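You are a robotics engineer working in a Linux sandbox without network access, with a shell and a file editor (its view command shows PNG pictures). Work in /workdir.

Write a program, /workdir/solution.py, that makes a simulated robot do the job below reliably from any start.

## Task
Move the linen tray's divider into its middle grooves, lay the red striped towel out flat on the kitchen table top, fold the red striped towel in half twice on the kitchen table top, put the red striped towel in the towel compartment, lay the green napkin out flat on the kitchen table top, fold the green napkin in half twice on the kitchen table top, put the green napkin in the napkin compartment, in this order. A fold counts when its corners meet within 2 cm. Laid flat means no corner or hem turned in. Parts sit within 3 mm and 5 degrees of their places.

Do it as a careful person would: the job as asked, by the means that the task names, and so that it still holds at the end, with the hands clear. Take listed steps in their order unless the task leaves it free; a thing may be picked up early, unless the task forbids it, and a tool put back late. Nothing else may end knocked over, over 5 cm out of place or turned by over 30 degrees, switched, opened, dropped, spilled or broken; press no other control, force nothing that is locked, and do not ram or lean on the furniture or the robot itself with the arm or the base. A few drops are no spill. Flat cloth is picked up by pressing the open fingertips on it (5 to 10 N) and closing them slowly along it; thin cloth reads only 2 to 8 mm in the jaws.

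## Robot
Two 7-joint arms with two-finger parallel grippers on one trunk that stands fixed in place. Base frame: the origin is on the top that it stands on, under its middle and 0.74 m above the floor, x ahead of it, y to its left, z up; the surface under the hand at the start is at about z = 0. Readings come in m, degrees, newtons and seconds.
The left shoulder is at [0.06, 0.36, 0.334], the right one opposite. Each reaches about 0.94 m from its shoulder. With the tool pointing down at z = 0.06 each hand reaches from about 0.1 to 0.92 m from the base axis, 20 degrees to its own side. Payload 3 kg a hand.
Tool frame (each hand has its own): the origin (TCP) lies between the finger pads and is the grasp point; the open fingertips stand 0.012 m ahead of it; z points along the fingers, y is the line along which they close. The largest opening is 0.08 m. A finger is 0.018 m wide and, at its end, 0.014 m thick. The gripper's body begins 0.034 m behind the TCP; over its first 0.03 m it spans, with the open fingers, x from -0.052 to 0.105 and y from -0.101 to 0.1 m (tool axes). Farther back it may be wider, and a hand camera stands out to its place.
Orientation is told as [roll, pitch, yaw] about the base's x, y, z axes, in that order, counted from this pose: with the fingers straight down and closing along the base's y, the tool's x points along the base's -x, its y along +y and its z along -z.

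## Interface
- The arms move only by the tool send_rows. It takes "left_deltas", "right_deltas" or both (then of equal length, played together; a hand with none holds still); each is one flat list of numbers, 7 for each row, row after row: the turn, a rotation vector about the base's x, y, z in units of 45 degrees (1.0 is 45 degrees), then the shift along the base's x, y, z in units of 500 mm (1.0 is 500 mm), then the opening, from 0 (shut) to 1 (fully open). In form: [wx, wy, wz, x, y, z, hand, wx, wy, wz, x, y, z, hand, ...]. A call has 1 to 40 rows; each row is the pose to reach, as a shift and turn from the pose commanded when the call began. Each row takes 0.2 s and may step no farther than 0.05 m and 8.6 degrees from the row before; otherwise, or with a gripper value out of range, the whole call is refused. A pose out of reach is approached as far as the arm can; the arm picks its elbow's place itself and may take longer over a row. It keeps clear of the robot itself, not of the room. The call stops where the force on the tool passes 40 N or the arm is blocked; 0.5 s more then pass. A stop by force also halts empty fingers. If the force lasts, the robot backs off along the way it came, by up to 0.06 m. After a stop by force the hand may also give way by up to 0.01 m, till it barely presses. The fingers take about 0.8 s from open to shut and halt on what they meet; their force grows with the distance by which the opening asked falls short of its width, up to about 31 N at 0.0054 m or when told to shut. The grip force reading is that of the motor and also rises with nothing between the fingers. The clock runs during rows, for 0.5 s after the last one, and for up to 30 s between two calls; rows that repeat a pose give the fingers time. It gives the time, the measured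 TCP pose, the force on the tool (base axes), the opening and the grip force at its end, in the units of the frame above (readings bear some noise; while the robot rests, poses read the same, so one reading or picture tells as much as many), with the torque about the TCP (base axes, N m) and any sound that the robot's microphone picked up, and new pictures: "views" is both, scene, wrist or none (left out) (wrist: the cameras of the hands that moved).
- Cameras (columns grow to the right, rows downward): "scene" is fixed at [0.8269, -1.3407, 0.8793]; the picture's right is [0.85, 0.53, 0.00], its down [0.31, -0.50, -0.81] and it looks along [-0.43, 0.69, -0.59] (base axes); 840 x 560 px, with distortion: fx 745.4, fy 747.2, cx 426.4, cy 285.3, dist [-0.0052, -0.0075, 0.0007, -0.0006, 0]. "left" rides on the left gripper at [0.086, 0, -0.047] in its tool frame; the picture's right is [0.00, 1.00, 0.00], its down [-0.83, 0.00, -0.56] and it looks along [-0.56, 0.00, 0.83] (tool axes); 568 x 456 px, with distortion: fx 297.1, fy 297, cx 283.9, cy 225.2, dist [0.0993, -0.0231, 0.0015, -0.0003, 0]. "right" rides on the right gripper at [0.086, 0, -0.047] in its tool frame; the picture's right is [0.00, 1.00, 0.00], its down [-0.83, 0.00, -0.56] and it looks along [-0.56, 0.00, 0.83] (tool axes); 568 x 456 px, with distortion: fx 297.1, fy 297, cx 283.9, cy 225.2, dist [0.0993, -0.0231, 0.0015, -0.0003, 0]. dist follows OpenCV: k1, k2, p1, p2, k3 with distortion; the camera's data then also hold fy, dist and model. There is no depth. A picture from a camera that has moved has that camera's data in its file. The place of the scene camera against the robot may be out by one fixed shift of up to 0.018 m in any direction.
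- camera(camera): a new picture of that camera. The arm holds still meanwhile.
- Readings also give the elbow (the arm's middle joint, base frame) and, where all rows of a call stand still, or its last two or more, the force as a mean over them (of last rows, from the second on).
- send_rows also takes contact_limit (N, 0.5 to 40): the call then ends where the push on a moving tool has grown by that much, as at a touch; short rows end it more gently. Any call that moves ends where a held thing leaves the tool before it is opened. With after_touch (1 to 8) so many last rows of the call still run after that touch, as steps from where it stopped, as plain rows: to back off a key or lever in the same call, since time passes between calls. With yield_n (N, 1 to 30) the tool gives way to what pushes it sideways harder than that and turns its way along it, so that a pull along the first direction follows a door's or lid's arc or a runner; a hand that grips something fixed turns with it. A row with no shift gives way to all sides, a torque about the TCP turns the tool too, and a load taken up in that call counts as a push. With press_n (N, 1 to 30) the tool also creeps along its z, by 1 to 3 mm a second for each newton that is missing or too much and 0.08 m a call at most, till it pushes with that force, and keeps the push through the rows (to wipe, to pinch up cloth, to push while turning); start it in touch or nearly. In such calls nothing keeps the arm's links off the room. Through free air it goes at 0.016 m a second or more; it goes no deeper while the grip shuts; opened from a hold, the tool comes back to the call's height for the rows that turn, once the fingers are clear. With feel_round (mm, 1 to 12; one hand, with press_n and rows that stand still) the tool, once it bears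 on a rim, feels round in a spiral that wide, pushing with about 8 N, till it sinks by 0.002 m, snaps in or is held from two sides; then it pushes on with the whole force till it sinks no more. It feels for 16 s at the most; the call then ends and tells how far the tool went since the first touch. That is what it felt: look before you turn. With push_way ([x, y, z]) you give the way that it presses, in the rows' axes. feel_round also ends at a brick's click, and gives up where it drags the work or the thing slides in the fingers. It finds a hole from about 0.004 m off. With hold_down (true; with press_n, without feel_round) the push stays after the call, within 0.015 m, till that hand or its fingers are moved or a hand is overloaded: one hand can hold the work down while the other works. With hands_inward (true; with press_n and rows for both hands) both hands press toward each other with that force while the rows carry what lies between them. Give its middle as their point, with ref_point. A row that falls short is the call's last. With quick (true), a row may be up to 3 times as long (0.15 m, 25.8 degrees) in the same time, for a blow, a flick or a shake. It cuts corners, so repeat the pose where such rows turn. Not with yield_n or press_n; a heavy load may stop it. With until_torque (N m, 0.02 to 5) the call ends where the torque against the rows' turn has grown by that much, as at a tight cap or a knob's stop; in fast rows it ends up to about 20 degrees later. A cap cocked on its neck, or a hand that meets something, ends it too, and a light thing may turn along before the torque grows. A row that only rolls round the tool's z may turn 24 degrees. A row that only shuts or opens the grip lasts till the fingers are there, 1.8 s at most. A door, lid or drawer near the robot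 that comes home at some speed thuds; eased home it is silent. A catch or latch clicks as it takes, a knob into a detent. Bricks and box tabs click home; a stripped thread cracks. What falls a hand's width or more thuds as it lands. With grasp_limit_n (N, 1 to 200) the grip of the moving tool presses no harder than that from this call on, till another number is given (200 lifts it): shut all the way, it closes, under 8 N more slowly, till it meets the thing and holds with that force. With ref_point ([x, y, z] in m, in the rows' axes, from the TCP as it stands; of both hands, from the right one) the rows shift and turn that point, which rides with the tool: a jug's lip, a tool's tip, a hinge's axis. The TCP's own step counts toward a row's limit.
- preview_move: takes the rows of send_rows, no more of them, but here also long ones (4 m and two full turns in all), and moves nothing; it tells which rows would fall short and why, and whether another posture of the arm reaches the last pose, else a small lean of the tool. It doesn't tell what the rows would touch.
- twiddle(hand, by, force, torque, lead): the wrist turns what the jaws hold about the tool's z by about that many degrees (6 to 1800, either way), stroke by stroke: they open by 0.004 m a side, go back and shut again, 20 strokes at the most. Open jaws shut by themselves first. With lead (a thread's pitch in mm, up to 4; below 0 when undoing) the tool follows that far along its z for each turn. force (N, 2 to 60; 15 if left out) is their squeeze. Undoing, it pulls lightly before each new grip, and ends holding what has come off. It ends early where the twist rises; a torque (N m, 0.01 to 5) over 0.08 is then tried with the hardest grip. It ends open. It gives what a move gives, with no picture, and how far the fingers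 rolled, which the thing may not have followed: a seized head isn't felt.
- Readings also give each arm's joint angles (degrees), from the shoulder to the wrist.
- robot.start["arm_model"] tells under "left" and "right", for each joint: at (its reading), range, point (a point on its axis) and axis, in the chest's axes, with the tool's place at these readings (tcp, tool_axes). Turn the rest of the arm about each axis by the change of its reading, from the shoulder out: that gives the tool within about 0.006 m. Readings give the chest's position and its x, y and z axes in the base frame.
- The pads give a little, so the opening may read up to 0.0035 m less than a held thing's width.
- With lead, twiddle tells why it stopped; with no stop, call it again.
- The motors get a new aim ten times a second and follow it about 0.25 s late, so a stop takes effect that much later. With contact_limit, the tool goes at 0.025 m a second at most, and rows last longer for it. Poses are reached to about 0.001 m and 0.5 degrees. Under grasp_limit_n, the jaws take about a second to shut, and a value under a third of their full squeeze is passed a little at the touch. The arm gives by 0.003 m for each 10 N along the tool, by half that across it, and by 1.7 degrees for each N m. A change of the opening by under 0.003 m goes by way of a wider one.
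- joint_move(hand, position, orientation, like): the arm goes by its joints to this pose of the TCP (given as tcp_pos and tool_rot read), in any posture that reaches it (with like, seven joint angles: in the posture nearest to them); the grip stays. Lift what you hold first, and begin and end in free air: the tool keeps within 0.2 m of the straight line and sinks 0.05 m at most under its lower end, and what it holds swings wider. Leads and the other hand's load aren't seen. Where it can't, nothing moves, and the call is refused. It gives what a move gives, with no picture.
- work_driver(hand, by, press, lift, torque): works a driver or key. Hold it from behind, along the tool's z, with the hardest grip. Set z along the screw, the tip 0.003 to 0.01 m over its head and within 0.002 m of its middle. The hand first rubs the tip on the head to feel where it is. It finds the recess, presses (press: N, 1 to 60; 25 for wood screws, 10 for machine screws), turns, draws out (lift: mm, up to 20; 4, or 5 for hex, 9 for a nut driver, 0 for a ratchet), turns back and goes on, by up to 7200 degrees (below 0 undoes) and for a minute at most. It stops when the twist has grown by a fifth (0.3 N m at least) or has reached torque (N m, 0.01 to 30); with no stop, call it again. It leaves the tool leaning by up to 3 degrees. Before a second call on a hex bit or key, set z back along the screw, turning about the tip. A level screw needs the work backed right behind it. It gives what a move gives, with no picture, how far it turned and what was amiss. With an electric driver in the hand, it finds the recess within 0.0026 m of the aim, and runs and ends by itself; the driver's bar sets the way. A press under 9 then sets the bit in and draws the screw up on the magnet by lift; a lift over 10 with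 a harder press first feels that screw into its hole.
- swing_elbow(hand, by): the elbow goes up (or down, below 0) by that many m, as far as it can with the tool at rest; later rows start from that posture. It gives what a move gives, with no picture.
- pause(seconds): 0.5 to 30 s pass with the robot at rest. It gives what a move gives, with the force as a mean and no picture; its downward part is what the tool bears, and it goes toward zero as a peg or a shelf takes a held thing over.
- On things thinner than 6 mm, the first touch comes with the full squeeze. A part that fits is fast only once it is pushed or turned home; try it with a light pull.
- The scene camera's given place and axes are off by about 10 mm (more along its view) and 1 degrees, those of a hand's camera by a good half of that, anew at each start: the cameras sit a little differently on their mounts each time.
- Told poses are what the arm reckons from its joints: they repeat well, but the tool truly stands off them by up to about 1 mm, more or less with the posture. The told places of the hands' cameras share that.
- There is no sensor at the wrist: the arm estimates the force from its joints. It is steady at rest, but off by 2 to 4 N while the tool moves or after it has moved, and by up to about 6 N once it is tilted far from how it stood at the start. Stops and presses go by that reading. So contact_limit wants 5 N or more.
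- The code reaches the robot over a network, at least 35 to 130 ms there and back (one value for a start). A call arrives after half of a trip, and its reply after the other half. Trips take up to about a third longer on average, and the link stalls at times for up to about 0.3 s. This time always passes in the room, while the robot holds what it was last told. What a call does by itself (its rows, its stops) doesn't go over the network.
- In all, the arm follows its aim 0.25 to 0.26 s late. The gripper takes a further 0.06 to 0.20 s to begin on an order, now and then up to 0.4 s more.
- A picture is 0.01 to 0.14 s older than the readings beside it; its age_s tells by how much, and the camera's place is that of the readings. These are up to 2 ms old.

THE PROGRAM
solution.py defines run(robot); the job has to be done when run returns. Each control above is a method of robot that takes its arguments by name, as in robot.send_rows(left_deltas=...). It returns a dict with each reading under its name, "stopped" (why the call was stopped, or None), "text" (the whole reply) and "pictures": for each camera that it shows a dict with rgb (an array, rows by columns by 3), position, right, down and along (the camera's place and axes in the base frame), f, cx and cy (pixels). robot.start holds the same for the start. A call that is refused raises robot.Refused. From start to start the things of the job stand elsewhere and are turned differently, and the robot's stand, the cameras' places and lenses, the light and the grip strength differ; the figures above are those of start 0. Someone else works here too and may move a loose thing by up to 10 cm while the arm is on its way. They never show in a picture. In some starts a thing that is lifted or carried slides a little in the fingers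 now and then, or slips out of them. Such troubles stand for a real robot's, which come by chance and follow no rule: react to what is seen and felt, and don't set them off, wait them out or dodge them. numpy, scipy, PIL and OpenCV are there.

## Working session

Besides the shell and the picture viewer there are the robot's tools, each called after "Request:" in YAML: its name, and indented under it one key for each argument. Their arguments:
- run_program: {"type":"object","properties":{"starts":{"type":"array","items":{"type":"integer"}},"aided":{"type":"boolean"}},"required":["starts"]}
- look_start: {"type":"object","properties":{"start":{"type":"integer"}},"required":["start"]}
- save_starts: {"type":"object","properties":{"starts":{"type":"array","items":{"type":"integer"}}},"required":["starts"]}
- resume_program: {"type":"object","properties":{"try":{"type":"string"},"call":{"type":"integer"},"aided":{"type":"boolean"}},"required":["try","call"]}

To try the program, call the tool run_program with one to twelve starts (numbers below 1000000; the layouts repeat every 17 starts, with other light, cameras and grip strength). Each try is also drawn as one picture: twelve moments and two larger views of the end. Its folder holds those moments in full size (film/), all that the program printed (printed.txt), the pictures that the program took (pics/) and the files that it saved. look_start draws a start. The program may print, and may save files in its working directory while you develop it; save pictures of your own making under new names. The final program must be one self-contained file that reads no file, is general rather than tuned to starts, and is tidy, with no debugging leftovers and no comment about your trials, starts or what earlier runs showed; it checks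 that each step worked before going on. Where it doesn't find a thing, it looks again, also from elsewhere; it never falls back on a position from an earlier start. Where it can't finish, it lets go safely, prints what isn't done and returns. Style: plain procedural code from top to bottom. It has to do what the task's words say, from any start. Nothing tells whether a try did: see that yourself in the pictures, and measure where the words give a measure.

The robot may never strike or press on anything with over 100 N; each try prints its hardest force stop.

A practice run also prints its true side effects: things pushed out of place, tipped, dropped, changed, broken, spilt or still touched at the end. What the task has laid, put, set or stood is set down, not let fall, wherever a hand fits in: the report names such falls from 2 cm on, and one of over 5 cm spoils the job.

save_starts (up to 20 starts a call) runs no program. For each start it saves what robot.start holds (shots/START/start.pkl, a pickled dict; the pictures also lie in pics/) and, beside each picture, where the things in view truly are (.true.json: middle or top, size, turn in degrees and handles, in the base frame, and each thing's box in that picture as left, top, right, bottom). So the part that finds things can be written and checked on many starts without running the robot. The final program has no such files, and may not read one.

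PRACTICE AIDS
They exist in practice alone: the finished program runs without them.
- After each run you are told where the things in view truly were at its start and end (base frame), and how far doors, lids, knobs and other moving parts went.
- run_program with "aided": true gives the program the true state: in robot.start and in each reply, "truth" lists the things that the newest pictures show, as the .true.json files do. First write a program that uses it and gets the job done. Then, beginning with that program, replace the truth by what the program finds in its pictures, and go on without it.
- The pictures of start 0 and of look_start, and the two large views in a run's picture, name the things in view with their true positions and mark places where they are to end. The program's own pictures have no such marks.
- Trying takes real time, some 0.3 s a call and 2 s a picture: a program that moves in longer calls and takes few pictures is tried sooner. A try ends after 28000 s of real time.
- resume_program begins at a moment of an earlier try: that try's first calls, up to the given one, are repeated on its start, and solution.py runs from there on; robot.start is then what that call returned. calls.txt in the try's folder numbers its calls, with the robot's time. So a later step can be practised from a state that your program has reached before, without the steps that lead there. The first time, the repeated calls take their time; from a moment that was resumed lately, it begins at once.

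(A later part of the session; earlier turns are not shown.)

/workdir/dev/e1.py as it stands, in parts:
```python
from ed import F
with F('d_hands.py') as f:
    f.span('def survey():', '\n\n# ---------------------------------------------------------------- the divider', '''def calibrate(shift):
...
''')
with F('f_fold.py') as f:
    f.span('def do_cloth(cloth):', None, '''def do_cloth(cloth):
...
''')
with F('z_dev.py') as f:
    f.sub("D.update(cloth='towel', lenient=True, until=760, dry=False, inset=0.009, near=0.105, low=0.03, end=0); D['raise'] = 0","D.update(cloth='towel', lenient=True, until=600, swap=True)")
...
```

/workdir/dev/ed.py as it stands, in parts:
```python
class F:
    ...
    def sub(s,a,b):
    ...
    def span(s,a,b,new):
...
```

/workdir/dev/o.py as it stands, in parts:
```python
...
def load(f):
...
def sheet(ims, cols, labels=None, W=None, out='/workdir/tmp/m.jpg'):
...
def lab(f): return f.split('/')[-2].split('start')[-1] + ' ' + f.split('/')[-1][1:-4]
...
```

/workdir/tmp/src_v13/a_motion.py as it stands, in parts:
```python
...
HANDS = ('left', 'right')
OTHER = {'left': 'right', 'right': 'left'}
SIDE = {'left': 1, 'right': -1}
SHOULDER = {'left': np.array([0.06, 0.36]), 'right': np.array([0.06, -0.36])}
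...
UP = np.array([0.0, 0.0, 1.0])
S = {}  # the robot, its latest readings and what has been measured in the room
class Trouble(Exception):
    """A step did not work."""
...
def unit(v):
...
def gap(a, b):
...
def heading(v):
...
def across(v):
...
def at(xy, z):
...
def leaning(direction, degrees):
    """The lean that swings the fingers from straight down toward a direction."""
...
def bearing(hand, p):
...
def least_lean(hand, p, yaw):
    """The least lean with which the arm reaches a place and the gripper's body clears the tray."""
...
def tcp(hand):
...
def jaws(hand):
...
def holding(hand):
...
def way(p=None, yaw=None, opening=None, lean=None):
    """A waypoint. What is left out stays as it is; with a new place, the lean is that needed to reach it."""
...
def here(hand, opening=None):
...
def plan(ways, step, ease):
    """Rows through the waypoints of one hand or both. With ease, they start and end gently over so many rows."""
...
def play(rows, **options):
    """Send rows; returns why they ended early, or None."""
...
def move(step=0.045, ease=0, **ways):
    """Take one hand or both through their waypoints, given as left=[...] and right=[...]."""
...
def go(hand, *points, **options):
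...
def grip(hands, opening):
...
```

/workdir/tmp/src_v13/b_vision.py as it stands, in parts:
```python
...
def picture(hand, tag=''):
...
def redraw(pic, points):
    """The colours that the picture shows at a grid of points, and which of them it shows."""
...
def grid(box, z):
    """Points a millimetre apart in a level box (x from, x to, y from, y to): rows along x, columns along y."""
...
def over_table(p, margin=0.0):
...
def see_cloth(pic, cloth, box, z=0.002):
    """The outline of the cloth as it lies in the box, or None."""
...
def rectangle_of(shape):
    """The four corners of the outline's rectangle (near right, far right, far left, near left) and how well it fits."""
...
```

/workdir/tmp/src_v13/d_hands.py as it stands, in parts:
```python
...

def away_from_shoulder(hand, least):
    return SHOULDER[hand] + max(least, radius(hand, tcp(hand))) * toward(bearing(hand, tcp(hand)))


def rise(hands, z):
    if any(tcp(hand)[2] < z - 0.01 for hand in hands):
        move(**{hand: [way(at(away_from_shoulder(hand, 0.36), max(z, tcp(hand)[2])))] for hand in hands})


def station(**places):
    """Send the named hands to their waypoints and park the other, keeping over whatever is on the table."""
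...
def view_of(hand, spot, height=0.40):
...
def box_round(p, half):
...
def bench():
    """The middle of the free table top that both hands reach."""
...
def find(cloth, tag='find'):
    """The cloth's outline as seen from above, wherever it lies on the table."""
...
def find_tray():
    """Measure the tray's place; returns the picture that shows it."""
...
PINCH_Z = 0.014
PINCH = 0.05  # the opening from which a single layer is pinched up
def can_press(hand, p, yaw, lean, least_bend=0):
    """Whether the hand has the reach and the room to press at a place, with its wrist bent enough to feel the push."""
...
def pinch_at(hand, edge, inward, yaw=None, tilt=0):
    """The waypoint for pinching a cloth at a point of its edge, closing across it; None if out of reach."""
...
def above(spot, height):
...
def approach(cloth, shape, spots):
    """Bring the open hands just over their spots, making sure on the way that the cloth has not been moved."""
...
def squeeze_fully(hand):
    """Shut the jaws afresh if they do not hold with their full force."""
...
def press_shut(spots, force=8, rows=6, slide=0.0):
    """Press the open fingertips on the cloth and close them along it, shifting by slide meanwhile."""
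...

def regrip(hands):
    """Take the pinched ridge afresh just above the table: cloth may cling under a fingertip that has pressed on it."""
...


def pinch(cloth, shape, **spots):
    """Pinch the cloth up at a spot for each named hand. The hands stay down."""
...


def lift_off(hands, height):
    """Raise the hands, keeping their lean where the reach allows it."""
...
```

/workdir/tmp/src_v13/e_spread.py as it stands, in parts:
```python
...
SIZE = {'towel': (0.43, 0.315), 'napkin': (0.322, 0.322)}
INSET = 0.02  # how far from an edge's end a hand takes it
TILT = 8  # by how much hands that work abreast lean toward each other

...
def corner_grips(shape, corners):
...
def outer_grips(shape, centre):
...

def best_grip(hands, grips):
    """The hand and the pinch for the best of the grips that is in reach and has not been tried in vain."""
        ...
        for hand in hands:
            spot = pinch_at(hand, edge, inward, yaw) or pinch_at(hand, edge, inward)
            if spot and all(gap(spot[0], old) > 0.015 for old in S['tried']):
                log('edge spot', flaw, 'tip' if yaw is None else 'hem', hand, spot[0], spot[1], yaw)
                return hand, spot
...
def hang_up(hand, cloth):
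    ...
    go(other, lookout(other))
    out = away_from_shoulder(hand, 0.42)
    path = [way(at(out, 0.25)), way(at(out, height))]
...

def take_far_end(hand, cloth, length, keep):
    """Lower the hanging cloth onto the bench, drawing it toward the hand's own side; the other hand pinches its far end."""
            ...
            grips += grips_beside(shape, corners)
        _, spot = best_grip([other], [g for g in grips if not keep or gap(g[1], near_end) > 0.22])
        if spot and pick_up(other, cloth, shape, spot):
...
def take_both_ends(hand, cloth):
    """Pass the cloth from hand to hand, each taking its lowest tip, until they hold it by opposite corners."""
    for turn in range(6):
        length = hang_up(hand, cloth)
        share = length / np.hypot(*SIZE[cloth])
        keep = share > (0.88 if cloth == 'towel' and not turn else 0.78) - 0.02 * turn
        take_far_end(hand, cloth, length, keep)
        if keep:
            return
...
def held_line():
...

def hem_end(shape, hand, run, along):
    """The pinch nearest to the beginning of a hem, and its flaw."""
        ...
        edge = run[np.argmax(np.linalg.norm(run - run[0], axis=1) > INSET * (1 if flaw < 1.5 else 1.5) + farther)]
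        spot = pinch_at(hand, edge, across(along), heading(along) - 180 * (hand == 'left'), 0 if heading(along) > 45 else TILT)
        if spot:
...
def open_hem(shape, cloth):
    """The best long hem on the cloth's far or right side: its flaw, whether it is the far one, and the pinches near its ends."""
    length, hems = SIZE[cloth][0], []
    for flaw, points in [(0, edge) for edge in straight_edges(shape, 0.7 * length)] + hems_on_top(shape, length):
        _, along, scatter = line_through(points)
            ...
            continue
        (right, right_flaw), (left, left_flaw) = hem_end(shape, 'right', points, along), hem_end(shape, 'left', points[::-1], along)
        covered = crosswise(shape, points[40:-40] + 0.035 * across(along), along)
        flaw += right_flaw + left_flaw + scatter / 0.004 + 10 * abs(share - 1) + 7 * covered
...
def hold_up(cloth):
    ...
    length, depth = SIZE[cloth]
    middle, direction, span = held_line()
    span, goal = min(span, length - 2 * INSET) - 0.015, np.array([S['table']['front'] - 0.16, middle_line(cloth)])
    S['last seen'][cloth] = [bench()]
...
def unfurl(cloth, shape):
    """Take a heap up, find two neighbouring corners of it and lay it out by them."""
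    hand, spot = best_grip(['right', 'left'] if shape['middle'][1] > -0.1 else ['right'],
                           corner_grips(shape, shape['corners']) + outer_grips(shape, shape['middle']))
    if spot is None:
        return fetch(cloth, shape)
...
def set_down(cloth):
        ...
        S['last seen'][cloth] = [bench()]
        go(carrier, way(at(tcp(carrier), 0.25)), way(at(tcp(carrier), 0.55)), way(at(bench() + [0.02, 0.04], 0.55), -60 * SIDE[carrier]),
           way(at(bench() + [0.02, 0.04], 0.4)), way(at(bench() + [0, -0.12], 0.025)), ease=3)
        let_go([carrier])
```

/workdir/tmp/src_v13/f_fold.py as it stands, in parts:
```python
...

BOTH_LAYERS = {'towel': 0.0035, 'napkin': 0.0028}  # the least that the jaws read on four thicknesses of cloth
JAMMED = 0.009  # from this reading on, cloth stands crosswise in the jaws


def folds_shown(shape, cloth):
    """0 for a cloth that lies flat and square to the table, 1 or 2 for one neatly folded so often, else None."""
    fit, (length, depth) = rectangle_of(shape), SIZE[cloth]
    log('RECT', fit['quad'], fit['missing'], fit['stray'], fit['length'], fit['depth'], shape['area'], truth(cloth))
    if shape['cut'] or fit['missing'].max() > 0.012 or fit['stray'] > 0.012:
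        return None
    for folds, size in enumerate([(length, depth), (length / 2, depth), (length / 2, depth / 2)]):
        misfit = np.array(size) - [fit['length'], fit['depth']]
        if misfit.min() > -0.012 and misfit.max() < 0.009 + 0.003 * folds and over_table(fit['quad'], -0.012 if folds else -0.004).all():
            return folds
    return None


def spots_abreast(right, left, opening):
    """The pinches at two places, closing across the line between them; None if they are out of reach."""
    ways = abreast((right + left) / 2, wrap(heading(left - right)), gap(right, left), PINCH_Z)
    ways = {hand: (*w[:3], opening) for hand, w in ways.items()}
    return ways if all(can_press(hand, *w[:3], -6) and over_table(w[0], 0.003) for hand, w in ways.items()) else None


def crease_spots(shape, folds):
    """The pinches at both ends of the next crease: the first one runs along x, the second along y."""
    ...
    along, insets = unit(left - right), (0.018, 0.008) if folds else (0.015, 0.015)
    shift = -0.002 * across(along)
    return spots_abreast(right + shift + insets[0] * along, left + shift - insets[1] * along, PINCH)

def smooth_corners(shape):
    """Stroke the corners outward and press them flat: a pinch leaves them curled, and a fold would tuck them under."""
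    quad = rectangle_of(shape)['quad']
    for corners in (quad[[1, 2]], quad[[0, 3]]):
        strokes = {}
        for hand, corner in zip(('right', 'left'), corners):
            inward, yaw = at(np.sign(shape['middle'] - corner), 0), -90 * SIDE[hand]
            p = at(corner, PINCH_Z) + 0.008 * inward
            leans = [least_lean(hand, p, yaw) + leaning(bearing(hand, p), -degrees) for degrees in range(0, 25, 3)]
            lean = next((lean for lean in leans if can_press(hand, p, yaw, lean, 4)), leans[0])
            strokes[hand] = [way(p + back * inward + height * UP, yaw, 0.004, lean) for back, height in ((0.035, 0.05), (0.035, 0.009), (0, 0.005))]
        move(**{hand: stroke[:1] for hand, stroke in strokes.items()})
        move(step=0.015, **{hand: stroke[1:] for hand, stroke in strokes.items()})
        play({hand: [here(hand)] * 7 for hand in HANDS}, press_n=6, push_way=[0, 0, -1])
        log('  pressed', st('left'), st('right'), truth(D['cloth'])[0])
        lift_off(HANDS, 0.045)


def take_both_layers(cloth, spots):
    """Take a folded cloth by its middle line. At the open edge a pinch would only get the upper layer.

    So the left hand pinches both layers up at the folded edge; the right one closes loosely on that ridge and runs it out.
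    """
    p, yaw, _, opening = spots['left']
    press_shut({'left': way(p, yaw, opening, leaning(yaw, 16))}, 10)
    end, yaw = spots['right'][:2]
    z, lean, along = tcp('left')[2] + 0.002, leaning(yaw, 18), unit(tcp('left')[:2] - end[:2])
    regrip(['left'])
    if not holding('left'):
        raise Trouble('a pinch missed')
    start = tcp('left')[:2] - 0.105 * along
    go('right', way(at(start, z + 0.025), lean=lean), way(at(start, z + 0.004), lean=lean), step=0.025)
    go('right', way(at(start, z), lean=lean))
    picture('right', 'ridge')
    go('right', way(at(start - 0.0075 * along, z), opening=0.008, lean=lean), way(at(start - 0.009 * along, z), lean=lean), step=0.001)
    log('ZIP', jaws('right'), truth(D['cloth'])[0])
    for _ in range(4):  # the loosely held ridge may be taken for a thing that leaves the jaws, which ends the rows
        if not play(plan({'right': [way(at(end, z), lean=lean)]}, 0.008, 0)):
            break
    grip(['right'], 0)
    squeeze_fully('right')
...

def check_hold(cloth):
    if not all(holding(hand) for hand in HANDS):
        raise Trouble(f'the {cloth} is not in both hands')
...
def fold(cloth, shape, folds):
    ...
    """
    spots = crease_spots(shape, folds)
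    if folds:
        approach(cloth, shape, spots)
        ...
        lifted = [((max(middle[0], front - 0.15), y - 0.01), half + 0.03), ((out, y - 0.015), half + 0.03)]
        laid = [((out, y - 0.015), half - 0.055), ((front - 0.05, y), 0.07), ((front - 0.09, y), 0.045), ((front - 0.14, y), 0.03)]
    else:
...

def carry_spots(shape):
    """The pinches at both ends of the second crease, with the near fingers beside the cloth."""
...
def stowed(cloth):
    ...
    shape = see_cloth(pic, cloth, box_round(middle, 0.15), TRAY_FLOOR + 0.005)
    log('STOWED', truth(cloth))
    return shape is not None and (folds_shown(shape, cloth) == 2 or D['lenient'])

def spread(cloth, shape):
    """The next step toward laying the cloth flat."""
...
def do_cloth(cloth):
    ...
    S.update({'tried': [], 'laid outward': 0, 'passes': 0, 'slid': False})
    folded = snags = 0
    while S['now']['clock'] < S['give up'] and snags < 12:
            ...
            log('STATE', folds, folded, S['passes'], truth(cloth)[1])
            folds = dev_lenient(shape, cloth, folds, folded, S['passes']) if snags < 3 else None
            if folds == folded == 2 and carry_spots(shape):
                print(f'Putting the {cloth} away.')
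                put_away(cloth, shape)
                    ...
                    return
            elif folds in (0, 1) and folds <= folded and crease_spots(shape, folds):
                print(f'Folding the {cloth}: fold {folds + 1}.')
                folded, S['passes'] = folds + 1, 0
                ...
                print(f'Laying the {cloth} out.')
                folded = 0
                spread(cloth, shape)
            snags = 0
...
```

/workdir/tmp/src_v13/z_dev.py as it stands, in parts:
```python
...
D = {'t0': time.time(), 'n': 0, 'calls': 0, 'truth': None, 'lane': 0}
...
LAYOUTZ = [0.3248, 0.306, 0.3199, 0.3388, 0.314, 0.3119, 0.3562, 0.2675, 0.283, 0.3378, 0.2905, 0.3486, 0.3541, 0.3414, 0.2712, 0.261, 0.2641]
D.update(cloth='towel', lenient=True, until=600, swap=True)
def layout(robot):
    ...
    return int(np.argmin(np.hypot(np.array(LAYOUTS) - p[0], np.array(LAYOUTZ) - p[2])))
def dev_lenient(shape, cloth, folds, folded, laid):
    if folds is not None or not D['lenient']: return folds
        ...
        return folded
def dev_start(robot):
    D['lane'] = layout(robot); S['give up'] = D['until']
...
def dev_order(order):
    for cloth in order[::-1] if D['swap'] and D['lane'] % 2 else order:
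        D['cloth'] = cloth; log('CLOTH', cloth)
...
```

```bash
cd /workdir/dev; cat > st1.py <<'E'
import sys,glob
from o import *
ims=[];labs=[]
for f in sys.argv[1:]:
    d=load(f)
    pts=grid((0.13,0.58,-0.25,0.05),0.012)
    ims.append(cv2.resize(np.clip(redraw(d['pic'],pts)[0]*1.3,0,255),None,fx=1.4,fy=1.4,interpolation=cv2.INTER_CUBIC)); labs.append(lab(f))
sheet(ims,len(ims),labs)
E
python st1.py ../runs/026_start5/s072_left_tray.pkl ../runs/026_start6/s049_left_tray.pkl $(ls ../runs/026_start2/*tray*.pkl | tail -1)
```

```text
(no output)
```

View /workdir/tmp/m.jpg

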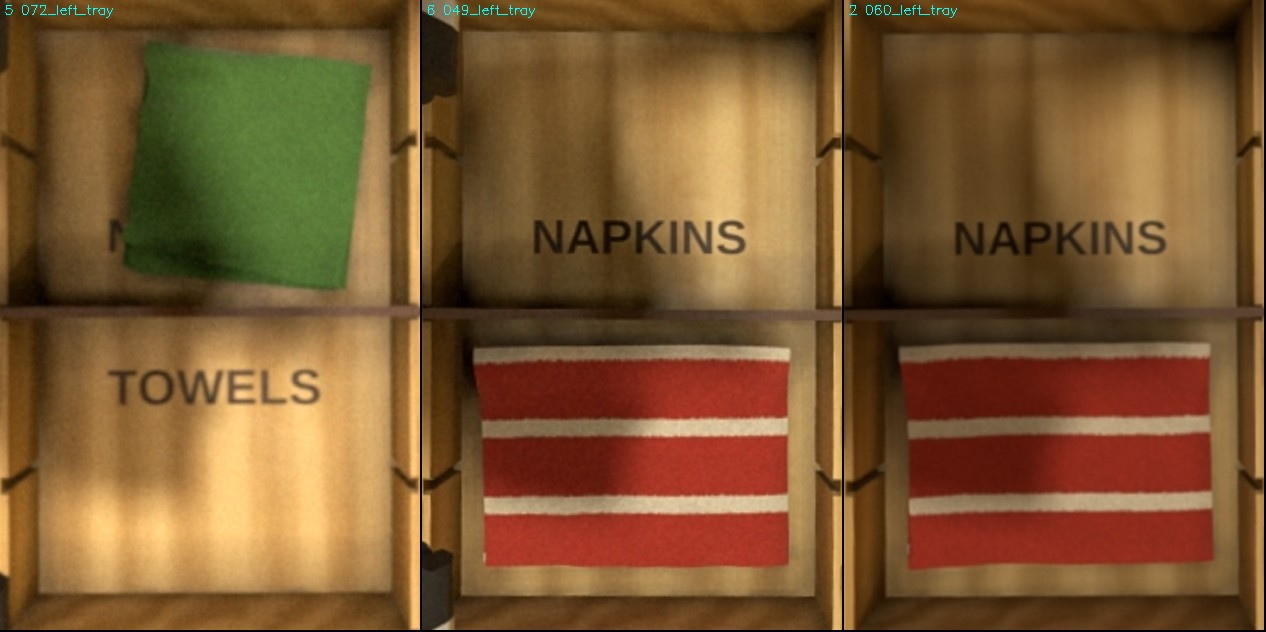

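```bash
cd /workdir/dev; cat > e27.py <<'E'
from ed import F
with F('d_hands.py') as f:
    f.span('def away_from_shoulder(', 'def rise(', '''def away_from_shoulders(hand, least):
    """The place nearest to the hand's where it can rise without meeting its own arm or the other."""
    p = tcp(hand)[:2]
    for shoulder, distance in ((SHOULDER[OTHER[hand]], 0.34), (SHOULDER[hand], least)):
        p = shoulder + max(distance, gap(p, shoulder)) * unit(p - shoulder)
    return p


''')
    f.sub('away_from_shoulder(hand, 0.36)', 'away_from_shoulders(hand, 0.36)')
    f.span('def regrip(', 'def pinch(', '''def regrip():
    """Take the pinched ridge afresh a little higher: cloth may cling under a fingertip that has pressed on it."""
    steps = (0.008, 0), (0.008, 0.009), (0.008, 0.009), (0.008, 0.009), (0.015, 0.009), (0.015, 0.009), (0.015, 0), (0.015, 0)
    play({hand: [(tcp(hand) + height * UP, *here(hand, opening)[1:]) for height, opening in steps] for hand in HANDS})
    for hand in HANDS:
        squeeze_fully(hand)
        log('REGRIP', st(hand))


''')
with F('e_spread.py') as f:
    f.sub('away_from_shoulder(hand, 0.42)', 'away_from_shoulders(hand, 0.42)')
    f.sub('''TILT = 8 ''', '''UPPER_LAYER = 0.02  # how much farther in than usual a pinch is set to get only the upper of two layers
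TILT = 8 ''')
    f.sub('def best_grip(hands, grips):', 'def best_grip(hands, grips, depth):')
    f.sub('''            spot = pinch_at(hand, edge, inward, yaw) or pinch_at(hand, edge, inward)
''', '''            spot = pinch_at(hand, edge + depth * inward, inward, yaw) or pinch_at(hand, edge + depth * inward, inward)
''')
    f.sub("log('edge spot', flaw, 'tip' if yaw is None else 'hem', hand, spot[0], spot[1], yaw)", "log('edge spot', flaw, 'tip' if yaw is None else 'hem', hand, spot[0], spot[1], yaw, depth)")
    f.sub('def take_far_end(hand, cloth, length, keep):', 'def take_far_end(hand, cloth, length, keep, depth):')
    f.sub('if not keep or gap(g[1], near_end) > 0.22])', 'if not keep or gap(g[1], near_end) > 0.22], depth)')
    f.sub('''    """Pass the cloth from hand to hand, each taking its lowest tip, until they hold it by opposite corners."""
    for turn in range(6):''', '''    """Pass the cloth from hand to hand, each taking its lowest tip, until they hold it by opposite corners.

    A cloth that stays short hangs doubled, so only its upper layer is taken next.
    """
    for turn in range(6):''')
    f.sub('''        keep = share > (0.88 if cloth == 'towel' and not turn else 0.78) - 0.02 * turn
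        take_far_end(hand, cloth, length, keep)
''', '''        keep = share > (0.88 if cloth == 'towel' and not turn else 0.83) - 0.02 * turn
        take_far_end(hand, cloth, length, keep, UPPER_LAYER * (share < (0.73 if turn else 0.5)))
''')
    f.sub('def hem_end(shape, hand, run, along):', 'def hem_end(shape, hand, run, along, depth):')
    f.sub('spot = pinch_at(hand, edge, across(along), heading(along)', 'spot = pinch_at(hand, edge + depth * across(along), across(along), heading(along)')
    f.sub('''    length, hems = SIZE[cloth][0], []
''', '''    length, depth, hems = SIZE[cloth][0], UPPER_LAYER * (shape['area'] < 0.58 * np.prod(SIZE[cloth])), []
''')
    f.sub('''        (right, right_flaw), (left, left_flaw) = hem_end(shape, 'right', points, along), hem_end(shape, 'left', points[::-1], along)
''', '''        right, right_flaw = hem_end(shape, 'right', points, along, depth)
        left, left_flaw = hem_end(shape, 'left', points[::-1], along, depth)
''')
    f.sub('''    hand, spot = best_grip(['right', 'left'] if shape['middle'][1] > -0.1 else ['right'],
                           corner_grips(shape, shape['corners']) + outer_grips(shape, shape['middle']))
''', '''    grips = corner_grips(shape, shape['corners']) + outer_grips(shape, shape['middle'])
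    neat = sum(corner['flaw'] < 1 for corner in shape['corners']) > 2 and shape['area'] < 0.58 * np.prod(SIZE[cloth])
    hand, spot = best_grip(['right', 'left'] if shape['middle'][1] > -0.1 else ['right'], grips, UPPER_LAYER * neat)
''')
    f.sub('''        go(carrier, way(at(tcp(carrier), 0.25)), way(at(tcp(carrier), 0.55)), way(at(bench() + [0.02, 0.04], 0.55), -60 * SIDE[carrier]),
           way(at(bench() + [0.02, 0.04], 0.4)), way(at(bench() + [0, -0.12], 0.025)), ease=3)
''', '''        out, spot = away_from_shoulders(carrier, 0.36), bench() + [0.02, 0.04]
        go(carrier, way(at(out, 0.25)), way(at(out, 0.55)), way(at(spot, 0.55), -60 * SIDE[carrier]), way(at(spot, 0.4)),
           way(at(bench() + [0, -0.12], 0.025)), ease=3)
''')
with F('f_fold.py') as f:
    f.span('BOTH_LAYERS = ', 'def spots_abreast(', '''JAMMED = 0.009  # from this reading on, cloth stands crosswise in the jaws
BITES = (0.022, 0.028, 0.034)  # how far from its crease a folded cloth is taken, try by try


def rectangular(shape, size, slack, overhang):
    """Whether the outline is a rectangle of a size, square to the table, with no corner or edge astray by more than the slack."""
    fit = rectangle_of(shape)
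    misfit = size - np.array([fit['length'], fit['depth']])
    return (not shape['cut'] and max(*fit['missing'], fit['stray']) < slack and -0.012 < misfit.min() and misfit.max() < slack
            and over_table(fit['quad'], -overhang).all())


def folds_shown(shape, cloth):
    """0 for a cloth that lies flat, 1 or 2 for one that is neatly folded so often, else None."""
    fit = rectangle_of(shape); log('RECT', fit['quad'], fit['missing'], fit['stray'], fit['length'], fit['depth'], shape['area'], truth(cloth))
    forms = ((1, 1), 0.011, 0.004), ((0.5, 1), 0.012, 0.012), ((0.5, 0.5), 0.013, 0.03)
    return next((folds for folds, (share, slack, overhang) in enumerate(forms)
                 if rectangular(shape, np.multiply(SIZE[cloth], share), slack, overhang)), None)


''')
    f.sub('def crease_spots(shape, folds):', 'def crease_spots(shape, cloth, folds):')
    f.sub('shift = -0.002 * across(along)', "shift = -(0.0045 if folds and cloth == 'towel' else 0.002) * across(along)")
    f.span('def smooth_corners(', 'def check_hold(', '''def smooth_corners(shape):
    """Stroke the corners outward, press them flat and draw out any pleat: a fold would tuck a curled corner under."""
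    quad = rectangle_of(shape)['quad']
    for corners in (quad[[1, 2]], quad[[0, 3]]):
        strokes, pulls = {}, {}
        for hand, corner in zip(('right', 'left'), corners):
            inward, yaw = at(np.sign(shape['middle'] - corner), 0), -90 * SIDE[hand]
            tip = shape['outline'][np.argmin(np.linalg.norm(shape['outline'] - corner, axis=1))]
            pleated = gap(tip, corner) > 0.0105
            p = at(tip, PINCH_Z) + 0.002 * inward if pleated else at(corner, PINCH_Z) + 0.008 * inward
            leans = [least_lean(hand, p, yaw) + leaning(bearing(hand, p), -degrees) for degrees in range(0, 25, 3)]
            lean = next((lean for lean in leans if can_press(hand, p, yaw, lean, 4)), leans[0])
            strokes[hand] = [way(p + back * inward + height * UP, yaw, 0.004, lean) for back, height in ((0.035, 0.05), (0.035, 0.009), (0, 0.005))]
            pulls[hand] = pleated * at(corner - tip, 0)
        move(**{hand: stroke[:1] for hand, stroke in strokes.items()})
        move(step=0.015, **{hand: stroke[1:] for hand, stroke in strokes.items()})
        shares = np.r_[np.zeros(6), np.linspace(0, 1, 5), 1] if np.any(list(pulls.values())) else np.zeros(7)
        play({hand: [(tcp(hand) + share * pulls[hand], *here(hand)[1:]) for share in shares] for hand in HANDS}, press_n=6, push_way=[0, 0, -1])
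        log('  pressed', pulls, st('left'), st('right'), truth(D['cloth'])[0])
        lift_off(HANDS, 0.045)


def several_layers(hand):
    """Whether the jaws read more than they did on the single layer of the first fold."""
    return holding(hand) and jaws(hand) > S['one layer'] + 0.0004


def run_out_ridge(end, yaw, z):
    """The right hand closes loosely on the ridge that the left one holds up, runs along it to its end and shuts."""
    lean, along = leaning(yaw, 18), unit(tcp('left')[:2] - end[:2])
    start = tcp('left')[:2] - 0.105 * along
    go('right', way(at(end, z + 0.025), lean=lean), way(at(start, z + 0.025), lean=lean), way(at(start, z + 0.004), lean=lean), step=0.025)
    go('right', way(at(start, z), lean=lean))
    picture('right', 'ridge')
    go('right', way(at(start - 0.0075 * along, z), opening=0.008, lean=lean), way(at(start - 0.009 * along, z), lean=lean), step=0.001)
    log('ZIP', jaws('right'), truth(D['cloth'])[0])
    for _ in range(4):  # the loosely held ridge may be taken for a thing that leaves the jaws, which ends the rows
        if not play(plan({'right': [way(at(end, z), lean=lean)]}, 0.008, 0)):
            break
    grip(['right'], 0)
    squeeze_fully('right')
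    picture('right', 'two'); log('TWO', jaws('right'), jaws('left'), truth(D['cloth'])[0])


def take_both_layers(spots):
    """Take a folded cloth by its middle line. At the open edge a pinch would only get the upper layer.

    So the left hand pinches both layers up at the folded edge, and the right one follows that ridge.
    """
    p, yaw, _, opening = spots['left']
    press_shut({'left': way(p, yaw, opening, leaning(yaw, 16))}, 10)
    z = tcp('left')[2] + 0.002
    for height in (0.013, 0.008, 0.008):
        go('left', way(tcp('left') + height * UP, lean=S['aim']['left'][1]), step=0.005)
        if not holding('left'):
            break
        run_out_ridge(*spots['right'][:2], z)
        if several_layers('right') and jaws('right') < JAMMED:
            return
        grip(['right'], PINCH)
    raise Trouble('the fingers did not get both layers')


''')
    f.span("    spots = crease_spots(shape, folds)\n", "    check_hold(cloth)\n    middle", '''    spots = crease_spots(shape, cloth, folds)
    approach(cloth, shape, spots)
    if folds:
        take_both_layers(spots)
    else:
        press_shut(spots)
        regrip()
        S['one layer'] = min(jaws('left'), jaws('right'), 0.003)
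''')
    f.sub('((front - 0.14, y), 0.03)]', '((front - 0.155, y), 0.03)]')
    f.span('def carry_spots(', "    middle, direction, span = held_line()\n    length", '''def carry_spots(shape, bite):
    """The pinches at both ends of the second crease, with the near fingers beside the cloth and the far ones a bite in."""
    quad, opening = rectangle_of(shape)['quad'], bite + 0.008
    along = unit(quad[3] - quad[0])
    right, left = quad[[0, 3]] - (bite - opening / 2) * across(along)
    return spots_abreast(right + 0.021 * along, left - 0.013 * along, opening)


def take_crease(cloth, shape):
    """Plough the crease up with the near fingers against the far ones, which hold all the layers in place."""
    tries = [spots for spots in (carry_spots(shape, bite) for bite in BITES) if spots]
    inward, hands = -across(unit(tries[0]['left'][0] - tries[0]['right'][0])), HANDS
    approach(cloth, shape, tries[0])
    for spots in tries:
        move(step=0.02, **{hand: [above(spots[hand], 0.022)] for hand in hands})
        press_shut({hand: spots[hand] for hand in hands}, 8, 5, at((spots['left'][3] / 2 - 0.001) * inward, 0))
        picture('right', 'plow'); log('PLOW', jaws('left'), jaws('right'), truth(cloth)[0])
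        hands = [hand for hand, held in (('left', holding('left')), ('right', several_layers('right'))) if not held]
        if not hands:
            return inward
        grip(hands, 0.02)
        lift_off(hands, 0.025)
    raise Trouble('a pinch missed')


def put_away(cloth, shape):
    """Take the folded cloth by its crease and draw it into its compartment over that one's far side."""
    find_tray()
    station(left=view_of('left', bench(), 0.3))
    tray, far = S['tray'], S['half'][cloth] > 0
    inward = take_crease(cloth, shape)
''')
    f.span("    log('STOWED'", "def spread(", '''    log('STOWED', truth(cloth), shape and rectangle_of(shape))
    if shape is None or dev_spoil():
        return False
    offsets = (shape['outline'] - middle[:2]) @ np.array([S['tray']['along'], across(S['tray']['along'])]).T
    return rectangular(shape, np.array(SIZE[cloth]) / 2, 0.022, 0) and (np.abs(offsets) < (0.112, 0.14)).all()


''')
    f.sub('folded = snags = 0', 'folded = strokes = snags = 0')
    f.span("            folds = dev_lenient(", "                print(f'Putting", '''            if folds == folded == 2 and carry_spots(shape, BITES[0]):
''')
    f.sub('''            elif folds in (0, 1) and folds <= folded and crease_spots(shape, folds):
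''', '''            elif snags < 3 and strokes < (1 if folds == 0 else 2) and rectangular(shape, SIZE[cloth], 0.025, 0.006):
                print(f'Smoothing the {cloth}.')
                strokes += 1
                log('SMOOTH')
                smooth_corners(shape)
            elif folds in (0, 1) and folds <= folded and crease_spots(shape, cloth, folds):
''')
    f.sub('''                folded = 0
                spread''', '''                folded = strokes = 0
                spread''')
with F('z_dev.py') as f:
    f.sub("D.update(cloth='towel', lenient=True, until=600, swap=True)", "D.update(cloth='towel', until=720, towel_first=(0, 6, 10), spoil=(6, 11))")
    f.span('def dev_lenient(', 'def dev_start(', '''def dev_spoil():
    first = D['lane'] in D['spoil'] and not D.get('spoilt')
    D['spoilt'] = True
    return first
job = run
def run(robot):
    try: job(robot)
    except SystemError: pass
''')
    f.sub("order[::-1] if D['swap'] and D['lane'] % 2 else order", "order if D['lane'] in D['towel_first'] else order[::-1]")
E
PYTHONPATH=. python e27.py && cd .. && ./build.sh
```

```text
1827 solution.py
```

```bash
cd /workdir/dev; cat r.py | head -30; cat > g1.py <<'E'
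import re,sys,glob,ast,numpy as np
rows=[]
for run in sys.argv[1].split(','):
  for f in sorted(glob.glob(f'/workdir/runs/{int(run):03d}_start*/log.txt')):
    t=open(f).read(); t=re.sub(r'\n(?!\[\d+s )',' ',t)
    for l in t.split('\n'):
        m=re.match(r'\[\d+s (\d+)\.\d c\d+\] RECT (\[\[.*?\]\]) (\[.*?\]) (\S+) (\S+) (\S+) (\S+) (.*)',l)
        if not m: continue
        q=np.array(ast.literal_eval(m[2]))*1000; miss=np.array(ast.literal_eval(m[3]))*1000; stray,L,Dp=[float(m[i])*1000 for i in (4,5,6)]
        tr=ast.literal_eval(m[8]); c=np.array(tr[0])*1000
        d=np.linalg.norm(c[:,None]-c,axis=2)
        for name,(l,dp) in dict(T1=(215,315),N1=(161,322),T2=(215,157.5),N2=(161,161)).items():
            if abs(L-l)<15 and abs(Dp-dp)<18 and miss.max()<20 and stray<20:
                g=np.sort(d,1)[:,1].max() if name[1]=='1' else d.max()
                n=np.linalg.norm
                print(name,f.split('/')[-2][1:],m[1],'gap %3d'%g,'| right %4d left %4d near %4d far %4d'%(n(q[0]-q[1])-dp,n(q[3]-q[2])-dp,n(q[0]-q[3])-l,n(q[1]-q[2])-l),'miss',miss.round().astype(int),'stray %d'%stray,'diag %d'%(n(q[0]-q[2])-n(q[1]-q[3])),'zmax %d'%c[:,2].max())
E
python g1.py 22,23,24,25,26 | sort -k1,1 -k5,5n
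```

```text
import re,sys,numpy as np
# r.py RUN lanes : every RECT with folded size, with the true corner gaps
run=sys.argv[1]
for k in sys.argv[2].split(','):
    t=open(f'/workdir/runs/{int(run):03d}_start{k}/log.txt').read()
    t=re.sub(r'\n(?!\[\d+s )',' ',t); L=t.split('\n'); prev=''
    def arr(s): return np.array(eval(re.findall(r'\[\[[^\[\]]*\], \[[^\[\]]*\], \[[^\[\]]*\], \[[^\[\]]*\]\]',s)[-1]))
    for i,l in enumerate(L):
        w=l.split('] ',1)[-1].split(' ')[0]
        if w=='RECT' and prev in('FOLD','STOWED'):
            m=re.search(r'\]\] (\[[^\]]*\]) (\S+) (\S+) (\S+) (\S+)',l); a=arr(l); d=np.linalg.norm(a[:,None]-a[None],axis=2)
            two=float(m.group(4))<0.24; g=d.max() if two else (d+np.eye(4)).min(1).max()
            q=np.array(eval(re.findall(r'\[\[.*?\]\]',l)[0]))
            print(k,l.split(' ')[1],'STOW ' if prev=='STOWED' else 'fold2' if two else 'fold1','gap %2d'%(g*1000),'miss',np.round(np.array(eval(m.group(1)))*1000).astype(int),'stray %d len %d dep %d'%tuple(1000*float(m.group(j)) for j in (2,3,4)),'x %d..%d y %d..%d'%tuple(1000*v for v in (q[:,0].min(),q[:,0].max(),q[:,1].min(),q[:,1].max())), ' '.join('(%d %d %d)'%tuple(np.round(p*1000)) for p in a), next((x.split('] ',1)[1][:10] for x in L[i+1:i+2]),''))
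        if w in('FOLD','STOWED','RECT'): prev=w
N1 23_start9 395 gap   5 | right    1 left    0 near    0 far   -1 miss [8 8 2 0] stray 6 diag -7 zmax 2
N1 23_start7 249 gap   6 | right    2 left    6 near    0 far    2 miss [4 5 2 0] stray 4 diag -1 zmax 6
N1 26_start11 295 gap   7 | right    1 left    4 near    0 far    0 miss [6 4 1 1] stray 5 diag -1 zmax 2
N1 26_start5 520 gap   7 | right    0 left    4 near    0 far    0 miss [2 5 1 0] stray 5 diag 5 zmax 6
N1 23_start5 261 gap   8 | right   -2 left  -15 near    0 far    0 miss [ 9 10  0  0] stray 9 diag 0 zmax 5
N1 23_start5 234 gap   9 | right   -1 left    3 near    0 far    0 miss [4 5 0 1] stray 4 diag 0 zmax 4
N1 26_start7 466 gap  12 | right   12 left    5 near    0 far    0 miss [ 3 12  3  1] stray 7 diag -4 zmax 7
N1 26_start9 547 gap  15 | right    2 left    2 near    0 far   -1 miss [1 2 1 2] stray 4 diag -2 zmax 17
N1 23_start1 752 gap  22 | right    6 left    1 near   -4 far    0 miss [ 1 18  4 12] stray 10 diag -8 zmax 20
N1 23_start11 268 gap  22 | right    1 left    4 near    0 far    0 miss [4 5 0 1] stray 4 diag 2 zmax 2
N1 26_start9 262 gap  23 | right   10 left    5 near    0 far   -2 miss [ 4 10  6  1] stray 8 diag -2 zmax 2
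N1 23_start1 263 gap  29 | right    5 left   -2 near    1 far   -3 miss [ 4  8 13  3] stray 9 diag -8 zmax 6
N1 23_start3 316 gap  44 | right    2 left    3 near   -1 far    0 miss [3 3 1 0] stray 2 diag -3 zmax 11
N2 23_start7 295 gap  10 | right    4 left    3 near    2 far    3 miss [1 3 3 2] stray 2 diag 6 zmax 9
N2 23_start9 441 gap  10 | right   -1 left    0 near    2 far    0 miss [1 0 3 1] stray 1 diag 7 zmax 7
N2 26_start11 351 gap  10 | right   -1 left    2 near    0 far    1 miss [2 3 2 2] stray 3 diag 0 zmax 5
N2 26_start11 385 gap  11 | right    3 left   -2 near    0 far    1 miss [3 3 4 3] stray 2 diag 8 zmax 6
N2 23_start11 306 gap  12 | right    0 left    2 near    2 far    1 miss [1 0 2 2] stray 1 diag 5 zmax 12
N2 23_start11 342 gap  12 | right    0 left    2 near    2 far    1 miss [1 1 2 2] stray 2 diag 6 zmax 12
N2 23_start11 353 gap  12 | right    0 left    2 near    2 far    1 miss [1 0 2 1] stray 1 diag 5 zmax 12
N2 26_start5 562 gap  13 | right   -3 left    2 near    0 far    0 miss [1 4 3 2] stray 3 diag 6 zmax 12
N2 23_start3 358 gap  14 | right    2 left    2 near    0 far    2 miss [1 2 2 1] stray 2 diag 4 zmax 14
N2 23_start9 496 gap  15 | right    5 left    3 near   -1 far    2 miss [0 5 4 2] stray 3 diag -3 zmax 16
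N2 23_start3 403 gap  17 | right   -5 left   -4 near   -7 far    6 miss [1 7 4 2] stray 7 diag 3 zmax 1
N2 23_start7 355 gap  17 | right    2 left    5 near    0 far    1 miss [2 5 1 3] stray 2 diag -4 zmax 20
N2 26_start5 607 gap  25 | right    1 left    4 near   -1 far    0 miss [2 5 3 4] stray 3 diag -8 zmax 17
T1 26_start6 307 gap   6 | right    1 left    3 near    2 far    2 miss [3 2 3 0] stray 3 diag 7 zmax 7
T1 26_start0 321 gap   8 | right    3 left    2 near    1 far    2 miss [2 2 2 2] stray 2 diag 0 zmax 6
T1 26_start2 406 gap  11 | right    3 left    2 near    2 far    2 miss [1 5 1 2] stray 3 diag 1 zmax 8
T1 23_start0 271 gap  12 | right    0 left    1 near    4 far    4 miss [1 1 0 0] stray 2 diag 0 zmax 13
T1 23_start8 537 gap  13 | right    4 left    3 near    3 far    4 miss [2 4 1 0] stray 5 diag 2 zmax 12
T1 26_start8 571 gap  13 | right    7 left    3 near    2 far    3 miss [1 6 1 1] stray 5 diag 2 zmax 13
T1 23_start10 507 gap  14 | right    4 left    2 near    1 far    4 miss [0 1 2 3] stray 4 diag 5 zmax 14
T1 26_start4 276 gap  15 | right    3 left    3 near    2 far    3 miss [5 3 2 1] stray 3 diag 3 zmax 15
T1 26_start8 263 gap  21 | right   10 left   -3 near   -2 far    0 miss [14  4  1  1] stray 11 diag 13 zmax 6
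T1 23_start10 282 gap  25 | right   19 left    4 near   -1 far    3 miss [18  3  1  5] stray 15 diag 9 zmax 10
T1 26_start8 299 gap  25 | right   10 left  -36 near   -5 far    7 miss [12 18  2  2] stray 13 diag -7 zmax 6
T1 26_start10 223 gap  30 | right    6 left    0 near   -6 far    4 miss [7 3 4 4] stray 6 diag 24 zmax 20
T1 23_start6 295 gap  31 | right    2 left    0 near    0 far    3 miss [1 3 1 2] stray 2 diag 0 zmax 4
T1 23_start2 665 gap  40 | right    3 left   -1 near   -3 far    2 miss [5 5 9 3] stray 8 diag -10 zmax 10
T1 23_start2 696 gap  49 | right   -4 left  -16 near    1 far   22 miss [13 13  7  4] stray 12 diag -4 zmax 9
T2 26_start0 419 gap  10 | right  -11 left   -8 near   -1 far    1 miss [3 1 3 1] stray 7 diag 0 zmax 13
T2 26_start6 407 gap  10 | right  -11 left   -8 near    3 far   -2 miss [1 0 2 3] stray 12 diag 5 zmax 13
T2 26_start4 326 gap  12 | right    3 left    1 near    6 far    2 miss [1 1 3 1] stray 3 diag 6 zmax 9
T2 26_start10 323 gap  13 | right   -9 left   -9 near    0 far    5 miss [0 5 2 2] stray 5 diag -3 zmax 13
T2 26_start6 362 gap  13 | right    2 left    1 near    6 far    2 miss [1 2 2 1] stray 4 diag 6 zmax 9
T2 23_start10 548 gap  14 | right    5 left    2 near    4 far    6 miss [0 4 2 1] stray 4 diag 2 zmax 5
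T2 23_start8 582 gap  14 | right    1 left    4 near    4 far    3 miss [0 5 2 2] stray 5 diag 0 zmax 6
T2 26_start2 503 gap  14 | right  -10 left  -10 near   -1 far    0 miss [2 2 2 1] stray 6 diag 3 zmax 19
T2 26_start4 375 gap  14 | right   -9 left  -11 near   -1 far    0 miss [2 1 1 0] stray 4 diag 0 zmax 15
T2 22_start8 287 gap  15 | right    3 left    3 near    4 far    4 miss [1 2 2 1] stray 2 diag 3 zmax 5
T2 26_start0 370 gap  15 | right    1 left    2 near    2 far    4 miss [1 2 2 1] stray 5 diag 1 zmax 8
T2 26_start10 265 gap  16 | right    2 left    2 near    4 far    4 miss [2 4 3 0] stray 6 diag 1 zmax 7
T2 26_start2 456 gap  20 | right    2 left    1 near    3 far    2 miss [1 1 2 0] stray 4 diag 6 zmax 12
T2 23_start6 336 gap  24 | right   -4 left   -2 near    4 far    5 miss [1 1 0 1] stray 3 diag 4 zmax 22
```

```bash
cd /workdir/dev; cat > e27b.py <<'E'
from ed import F
with F('f_fold.py') as f:
    f.span('def rectangular(', 'def spots_abreast(', '''def rectangular(shape, size, shortfall, slack, overhang):
    """Whether the outline is a rectangle of a size, square to the table, with no corner or edge astray by more than the slack."""
    fit = rectangle_of(shape)
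    quad = fit['quad']
    sides = np.linalg.norm(quad - np.roll(quad, 1, 0), axis=1).reshape(2, 2) - size
    skew = abs(gap(quad[0], quad[2]) - gap(quad[1], quad[3]))
    return (not shape['cut'] and max(*fit['missing'], fit['stray'], sides.max() / 0.75, 0.7 * skew) < slack
            and sides.mean(0).min() > -shortfall and over_table(quad, -overhang).all())


def folds_shown(shape, cloth):
    """0 for a cloth that lies flat, 1 or 2 for one that is neatly folded so often, else None."""
    fit = rectangle_of(shape); log('RECT', fit['quad'], fit['missing'], fit['stray'], fit['length'], fit['depth'], shape['area'], truth(cloth))
    forms = ((1, 1), 0.009, 0.011, 0.004), ((0.5, 1), 0.012, 0.0125, 0.02), ((0.5, 0.5), 0.015, 0.013, 0.03)
    return next((folds for folds, (share, *limits) in enumerate(forms) if rectangular(shape, np.multiply(SIZE[cloth], share), *limits)), None)


''')
    f.sub('np.array(SIZE[cloth]) / 2, 0.022, 0)', 'np.array(SIZE[cloth]) / 2, 0.025, 0.02, 0)')
    f.sub('rectangular(shape, SIZE[cloth], 0.025, 0.006)', 'rectangular(shape, SIZE[cloth], 0.014, 0.025, 0.006)')
E
PYTHONPATH=. python e27b.py && cd .. && ./build.sh; cd dev; cat > g2.py <<'E'
import sys,glob,re
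from o import *
for f in sorted(glob.glob('/workdir/runs/026_start*/s*find.pkl')):
    d=load(f)
    for cloth in SIZE:
        c,op=truth(cloth)
        if op is None or c[:,1].mean()<0.1 or not(op>0.93 or 0.47<op<0.53 or 0.22<op<0.28): continue
        sh=see_cloth(d['pic'],cloth,box_round(bench(),0.33))
        if sh is None: continue
        dd=np.linalg.norm(c[:,None]-c,axis=2)*1000
        k=folds_shown(sh,cloth); near=rectangular(sh,SIZE[cloth],0.014,0.025,0.006)
        g=np.sort(dd,1)[:,1].max() if op>0.4 else dd.max()
        if k is None and not near and (op<0.9 and g>40): continue
        q=rectangle_of(sh)['quad']
        print(f.split('/')[-2][4:],int(d['now']['clock']),cloth,op,'folds',k,'near',near,'gap %d'%g,'skew %d'%(1000*abs(gap(q[0],q[2])-gap(q[1],q[3]))),(np.linalg.norm(q-np.roll(q,1,0),axis=1)*1000).round(), k is not None and bool(crease_spots(sh,cloth,k) if k<2 else [bool(carry_spots(sh,b)) for b in BITES]==[1,1,1]))
E
time python g2.py
```

```text
1828 solution.py
start0 264 towel 1.0 folds 0 near True gap 314 skew 5 [429. 318. 433. 315.] True
start0 321 towel 0.52 folds 1 near False gap 8 skew 0 [217. 318. 218. 318.] True
start0 370 towel 0.27 folds 2 near False gap 15 skew 2 [218. 159. 219. 160.] True
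start10 167 towel 0.97 folds None near True gap 305 skew 5 [419. 316. 435. 304.] False
start10 223 towel 0.52 folds None near False gap 30 skew 24 [209. 321. 219. 314.] False
start10 265 towel 0.25 folds 2 near False gap 16 skew 2 [219. 160. 220. 160.] True
start10 583 napkin 0.95 folds 0 near True gap 307 skew 5 [310. 322. 322. 312.] True
start11 244 napkin 0.99 folds 0 near True gap 319 skew 4 [310. 321. 322. 324.] True
start11 295 napkin 0.5 folds 1 near False gap 7 skew 1 [161. 323. 162. 326.] True
start11 351 napkin 0.26 folds 2 near False gap 10 skew 0 [161. 159. 163. 163.] True
start11 385 napkin 0.26 folds 2 near False gap 11 skew 8 [161. 165. 163. 158.] True
start2 352 towel 1.0 folds 0 near True gap 316 skew 4 [428. 315. 432. 318.] True
start2 456 towel 0.26 folds 2 near False gap 20 skew 6 [218. 160. 218. 159.] True
start3 536 napkin 0.98 folds None near True gap 321 skew 7 [319. 319. 322. 327.] False
start3 592 napkin 0.98 folds None near True gap 323 skew 5 [318. 326. 322. 324.] False
start4 212 towel 1.0 folds 0 near True gap 315 skew 0 [430. 317. 434. 317.] True
start4 276 towel 0.52 folds 1 near False gap 15 skew 3 [218. 318. 218. 318.] True
start5 307 napkin 0.99 folds None near True gap 319 skew 8 [313. 323. 321. 323.] False
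start5 367 napkin 0.99 folds None near True gap 319 skew 4 [315. 323. 320. 322.] False
start5 466 napkin 1.0 folds 0 near True gap 322 skew 2 [324. 327. 317. 320.] True
start5 520 napkin 0.5 folds 1 near False gap 7 skew 5 [161. 322. 160. 327.] True
start5 562 napkin 0.24 folds 2 near False gap 13 skew 6 [160. 157. 162. 164.] True
start6 253 towel 0.99 folds 0 near True gap 314 skew 4 [432. 315. 430. 314.] True
start6 362 towel 0.25 folds 2 near False gap 13 skew 6 [221. 160. 217. 159.] True
start7 357 napkin 0.99 folds None near True gap 313 skew 6 [321. 326. 322. 322.] False
start7 411 napkin 0.99 folds 0 near True gap 319 skew 12 [320. 322. 319. 322.] True
start7 466 napkin 0.52 folds None near False gap 12 skew 4 [161. 334. 162. 327.] False
start7 529 napkin 0.51 folds None near False gap 17 skew 2 [326. 161. 329. 168.] False
start7 543 napkin 0.51 folds None near False gap 17 skew 2 [326. 162. 328. 167.] False
start8 201 towel 0.97 folds 0 near True gap 315 skew 8 [414. 317. 433. 313.] True
start8 263 towel 0.52 folds None near False gap 21 skew 13 [213. 325. 214. 312.] False
start8 299 towel 0.48 folds None near False gap 25 skew 7 [210. 326. 223. 279.] False
start8 510 towel 1.0 folds 0 near True gap 309 skew 3 [430. 318. 432. 317.] True
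start8 571 towel 0.5 folds 1 near False gap 13 skew 2 [218. 323. 219. 318.] True
start9 209 napkin 1.0 folds 0 near True gap 322 skew 2 [320. 325. 320. 323.] True
start9 262 napkin 0.51 folds None near False gap 23 skew 2 [161. 332. 158. 328.] False
start9 494 napkin 0.99 folds 0 near True gap 319 skew 5 [317. 324. 319. 320.] True
start9 547 napkin 0.5 folds 1 near False gap 15 skew 2 [160. 324. 160. 324.] True
real	0m6.228s
user	0m5.223s
sys	0m0.850s
```

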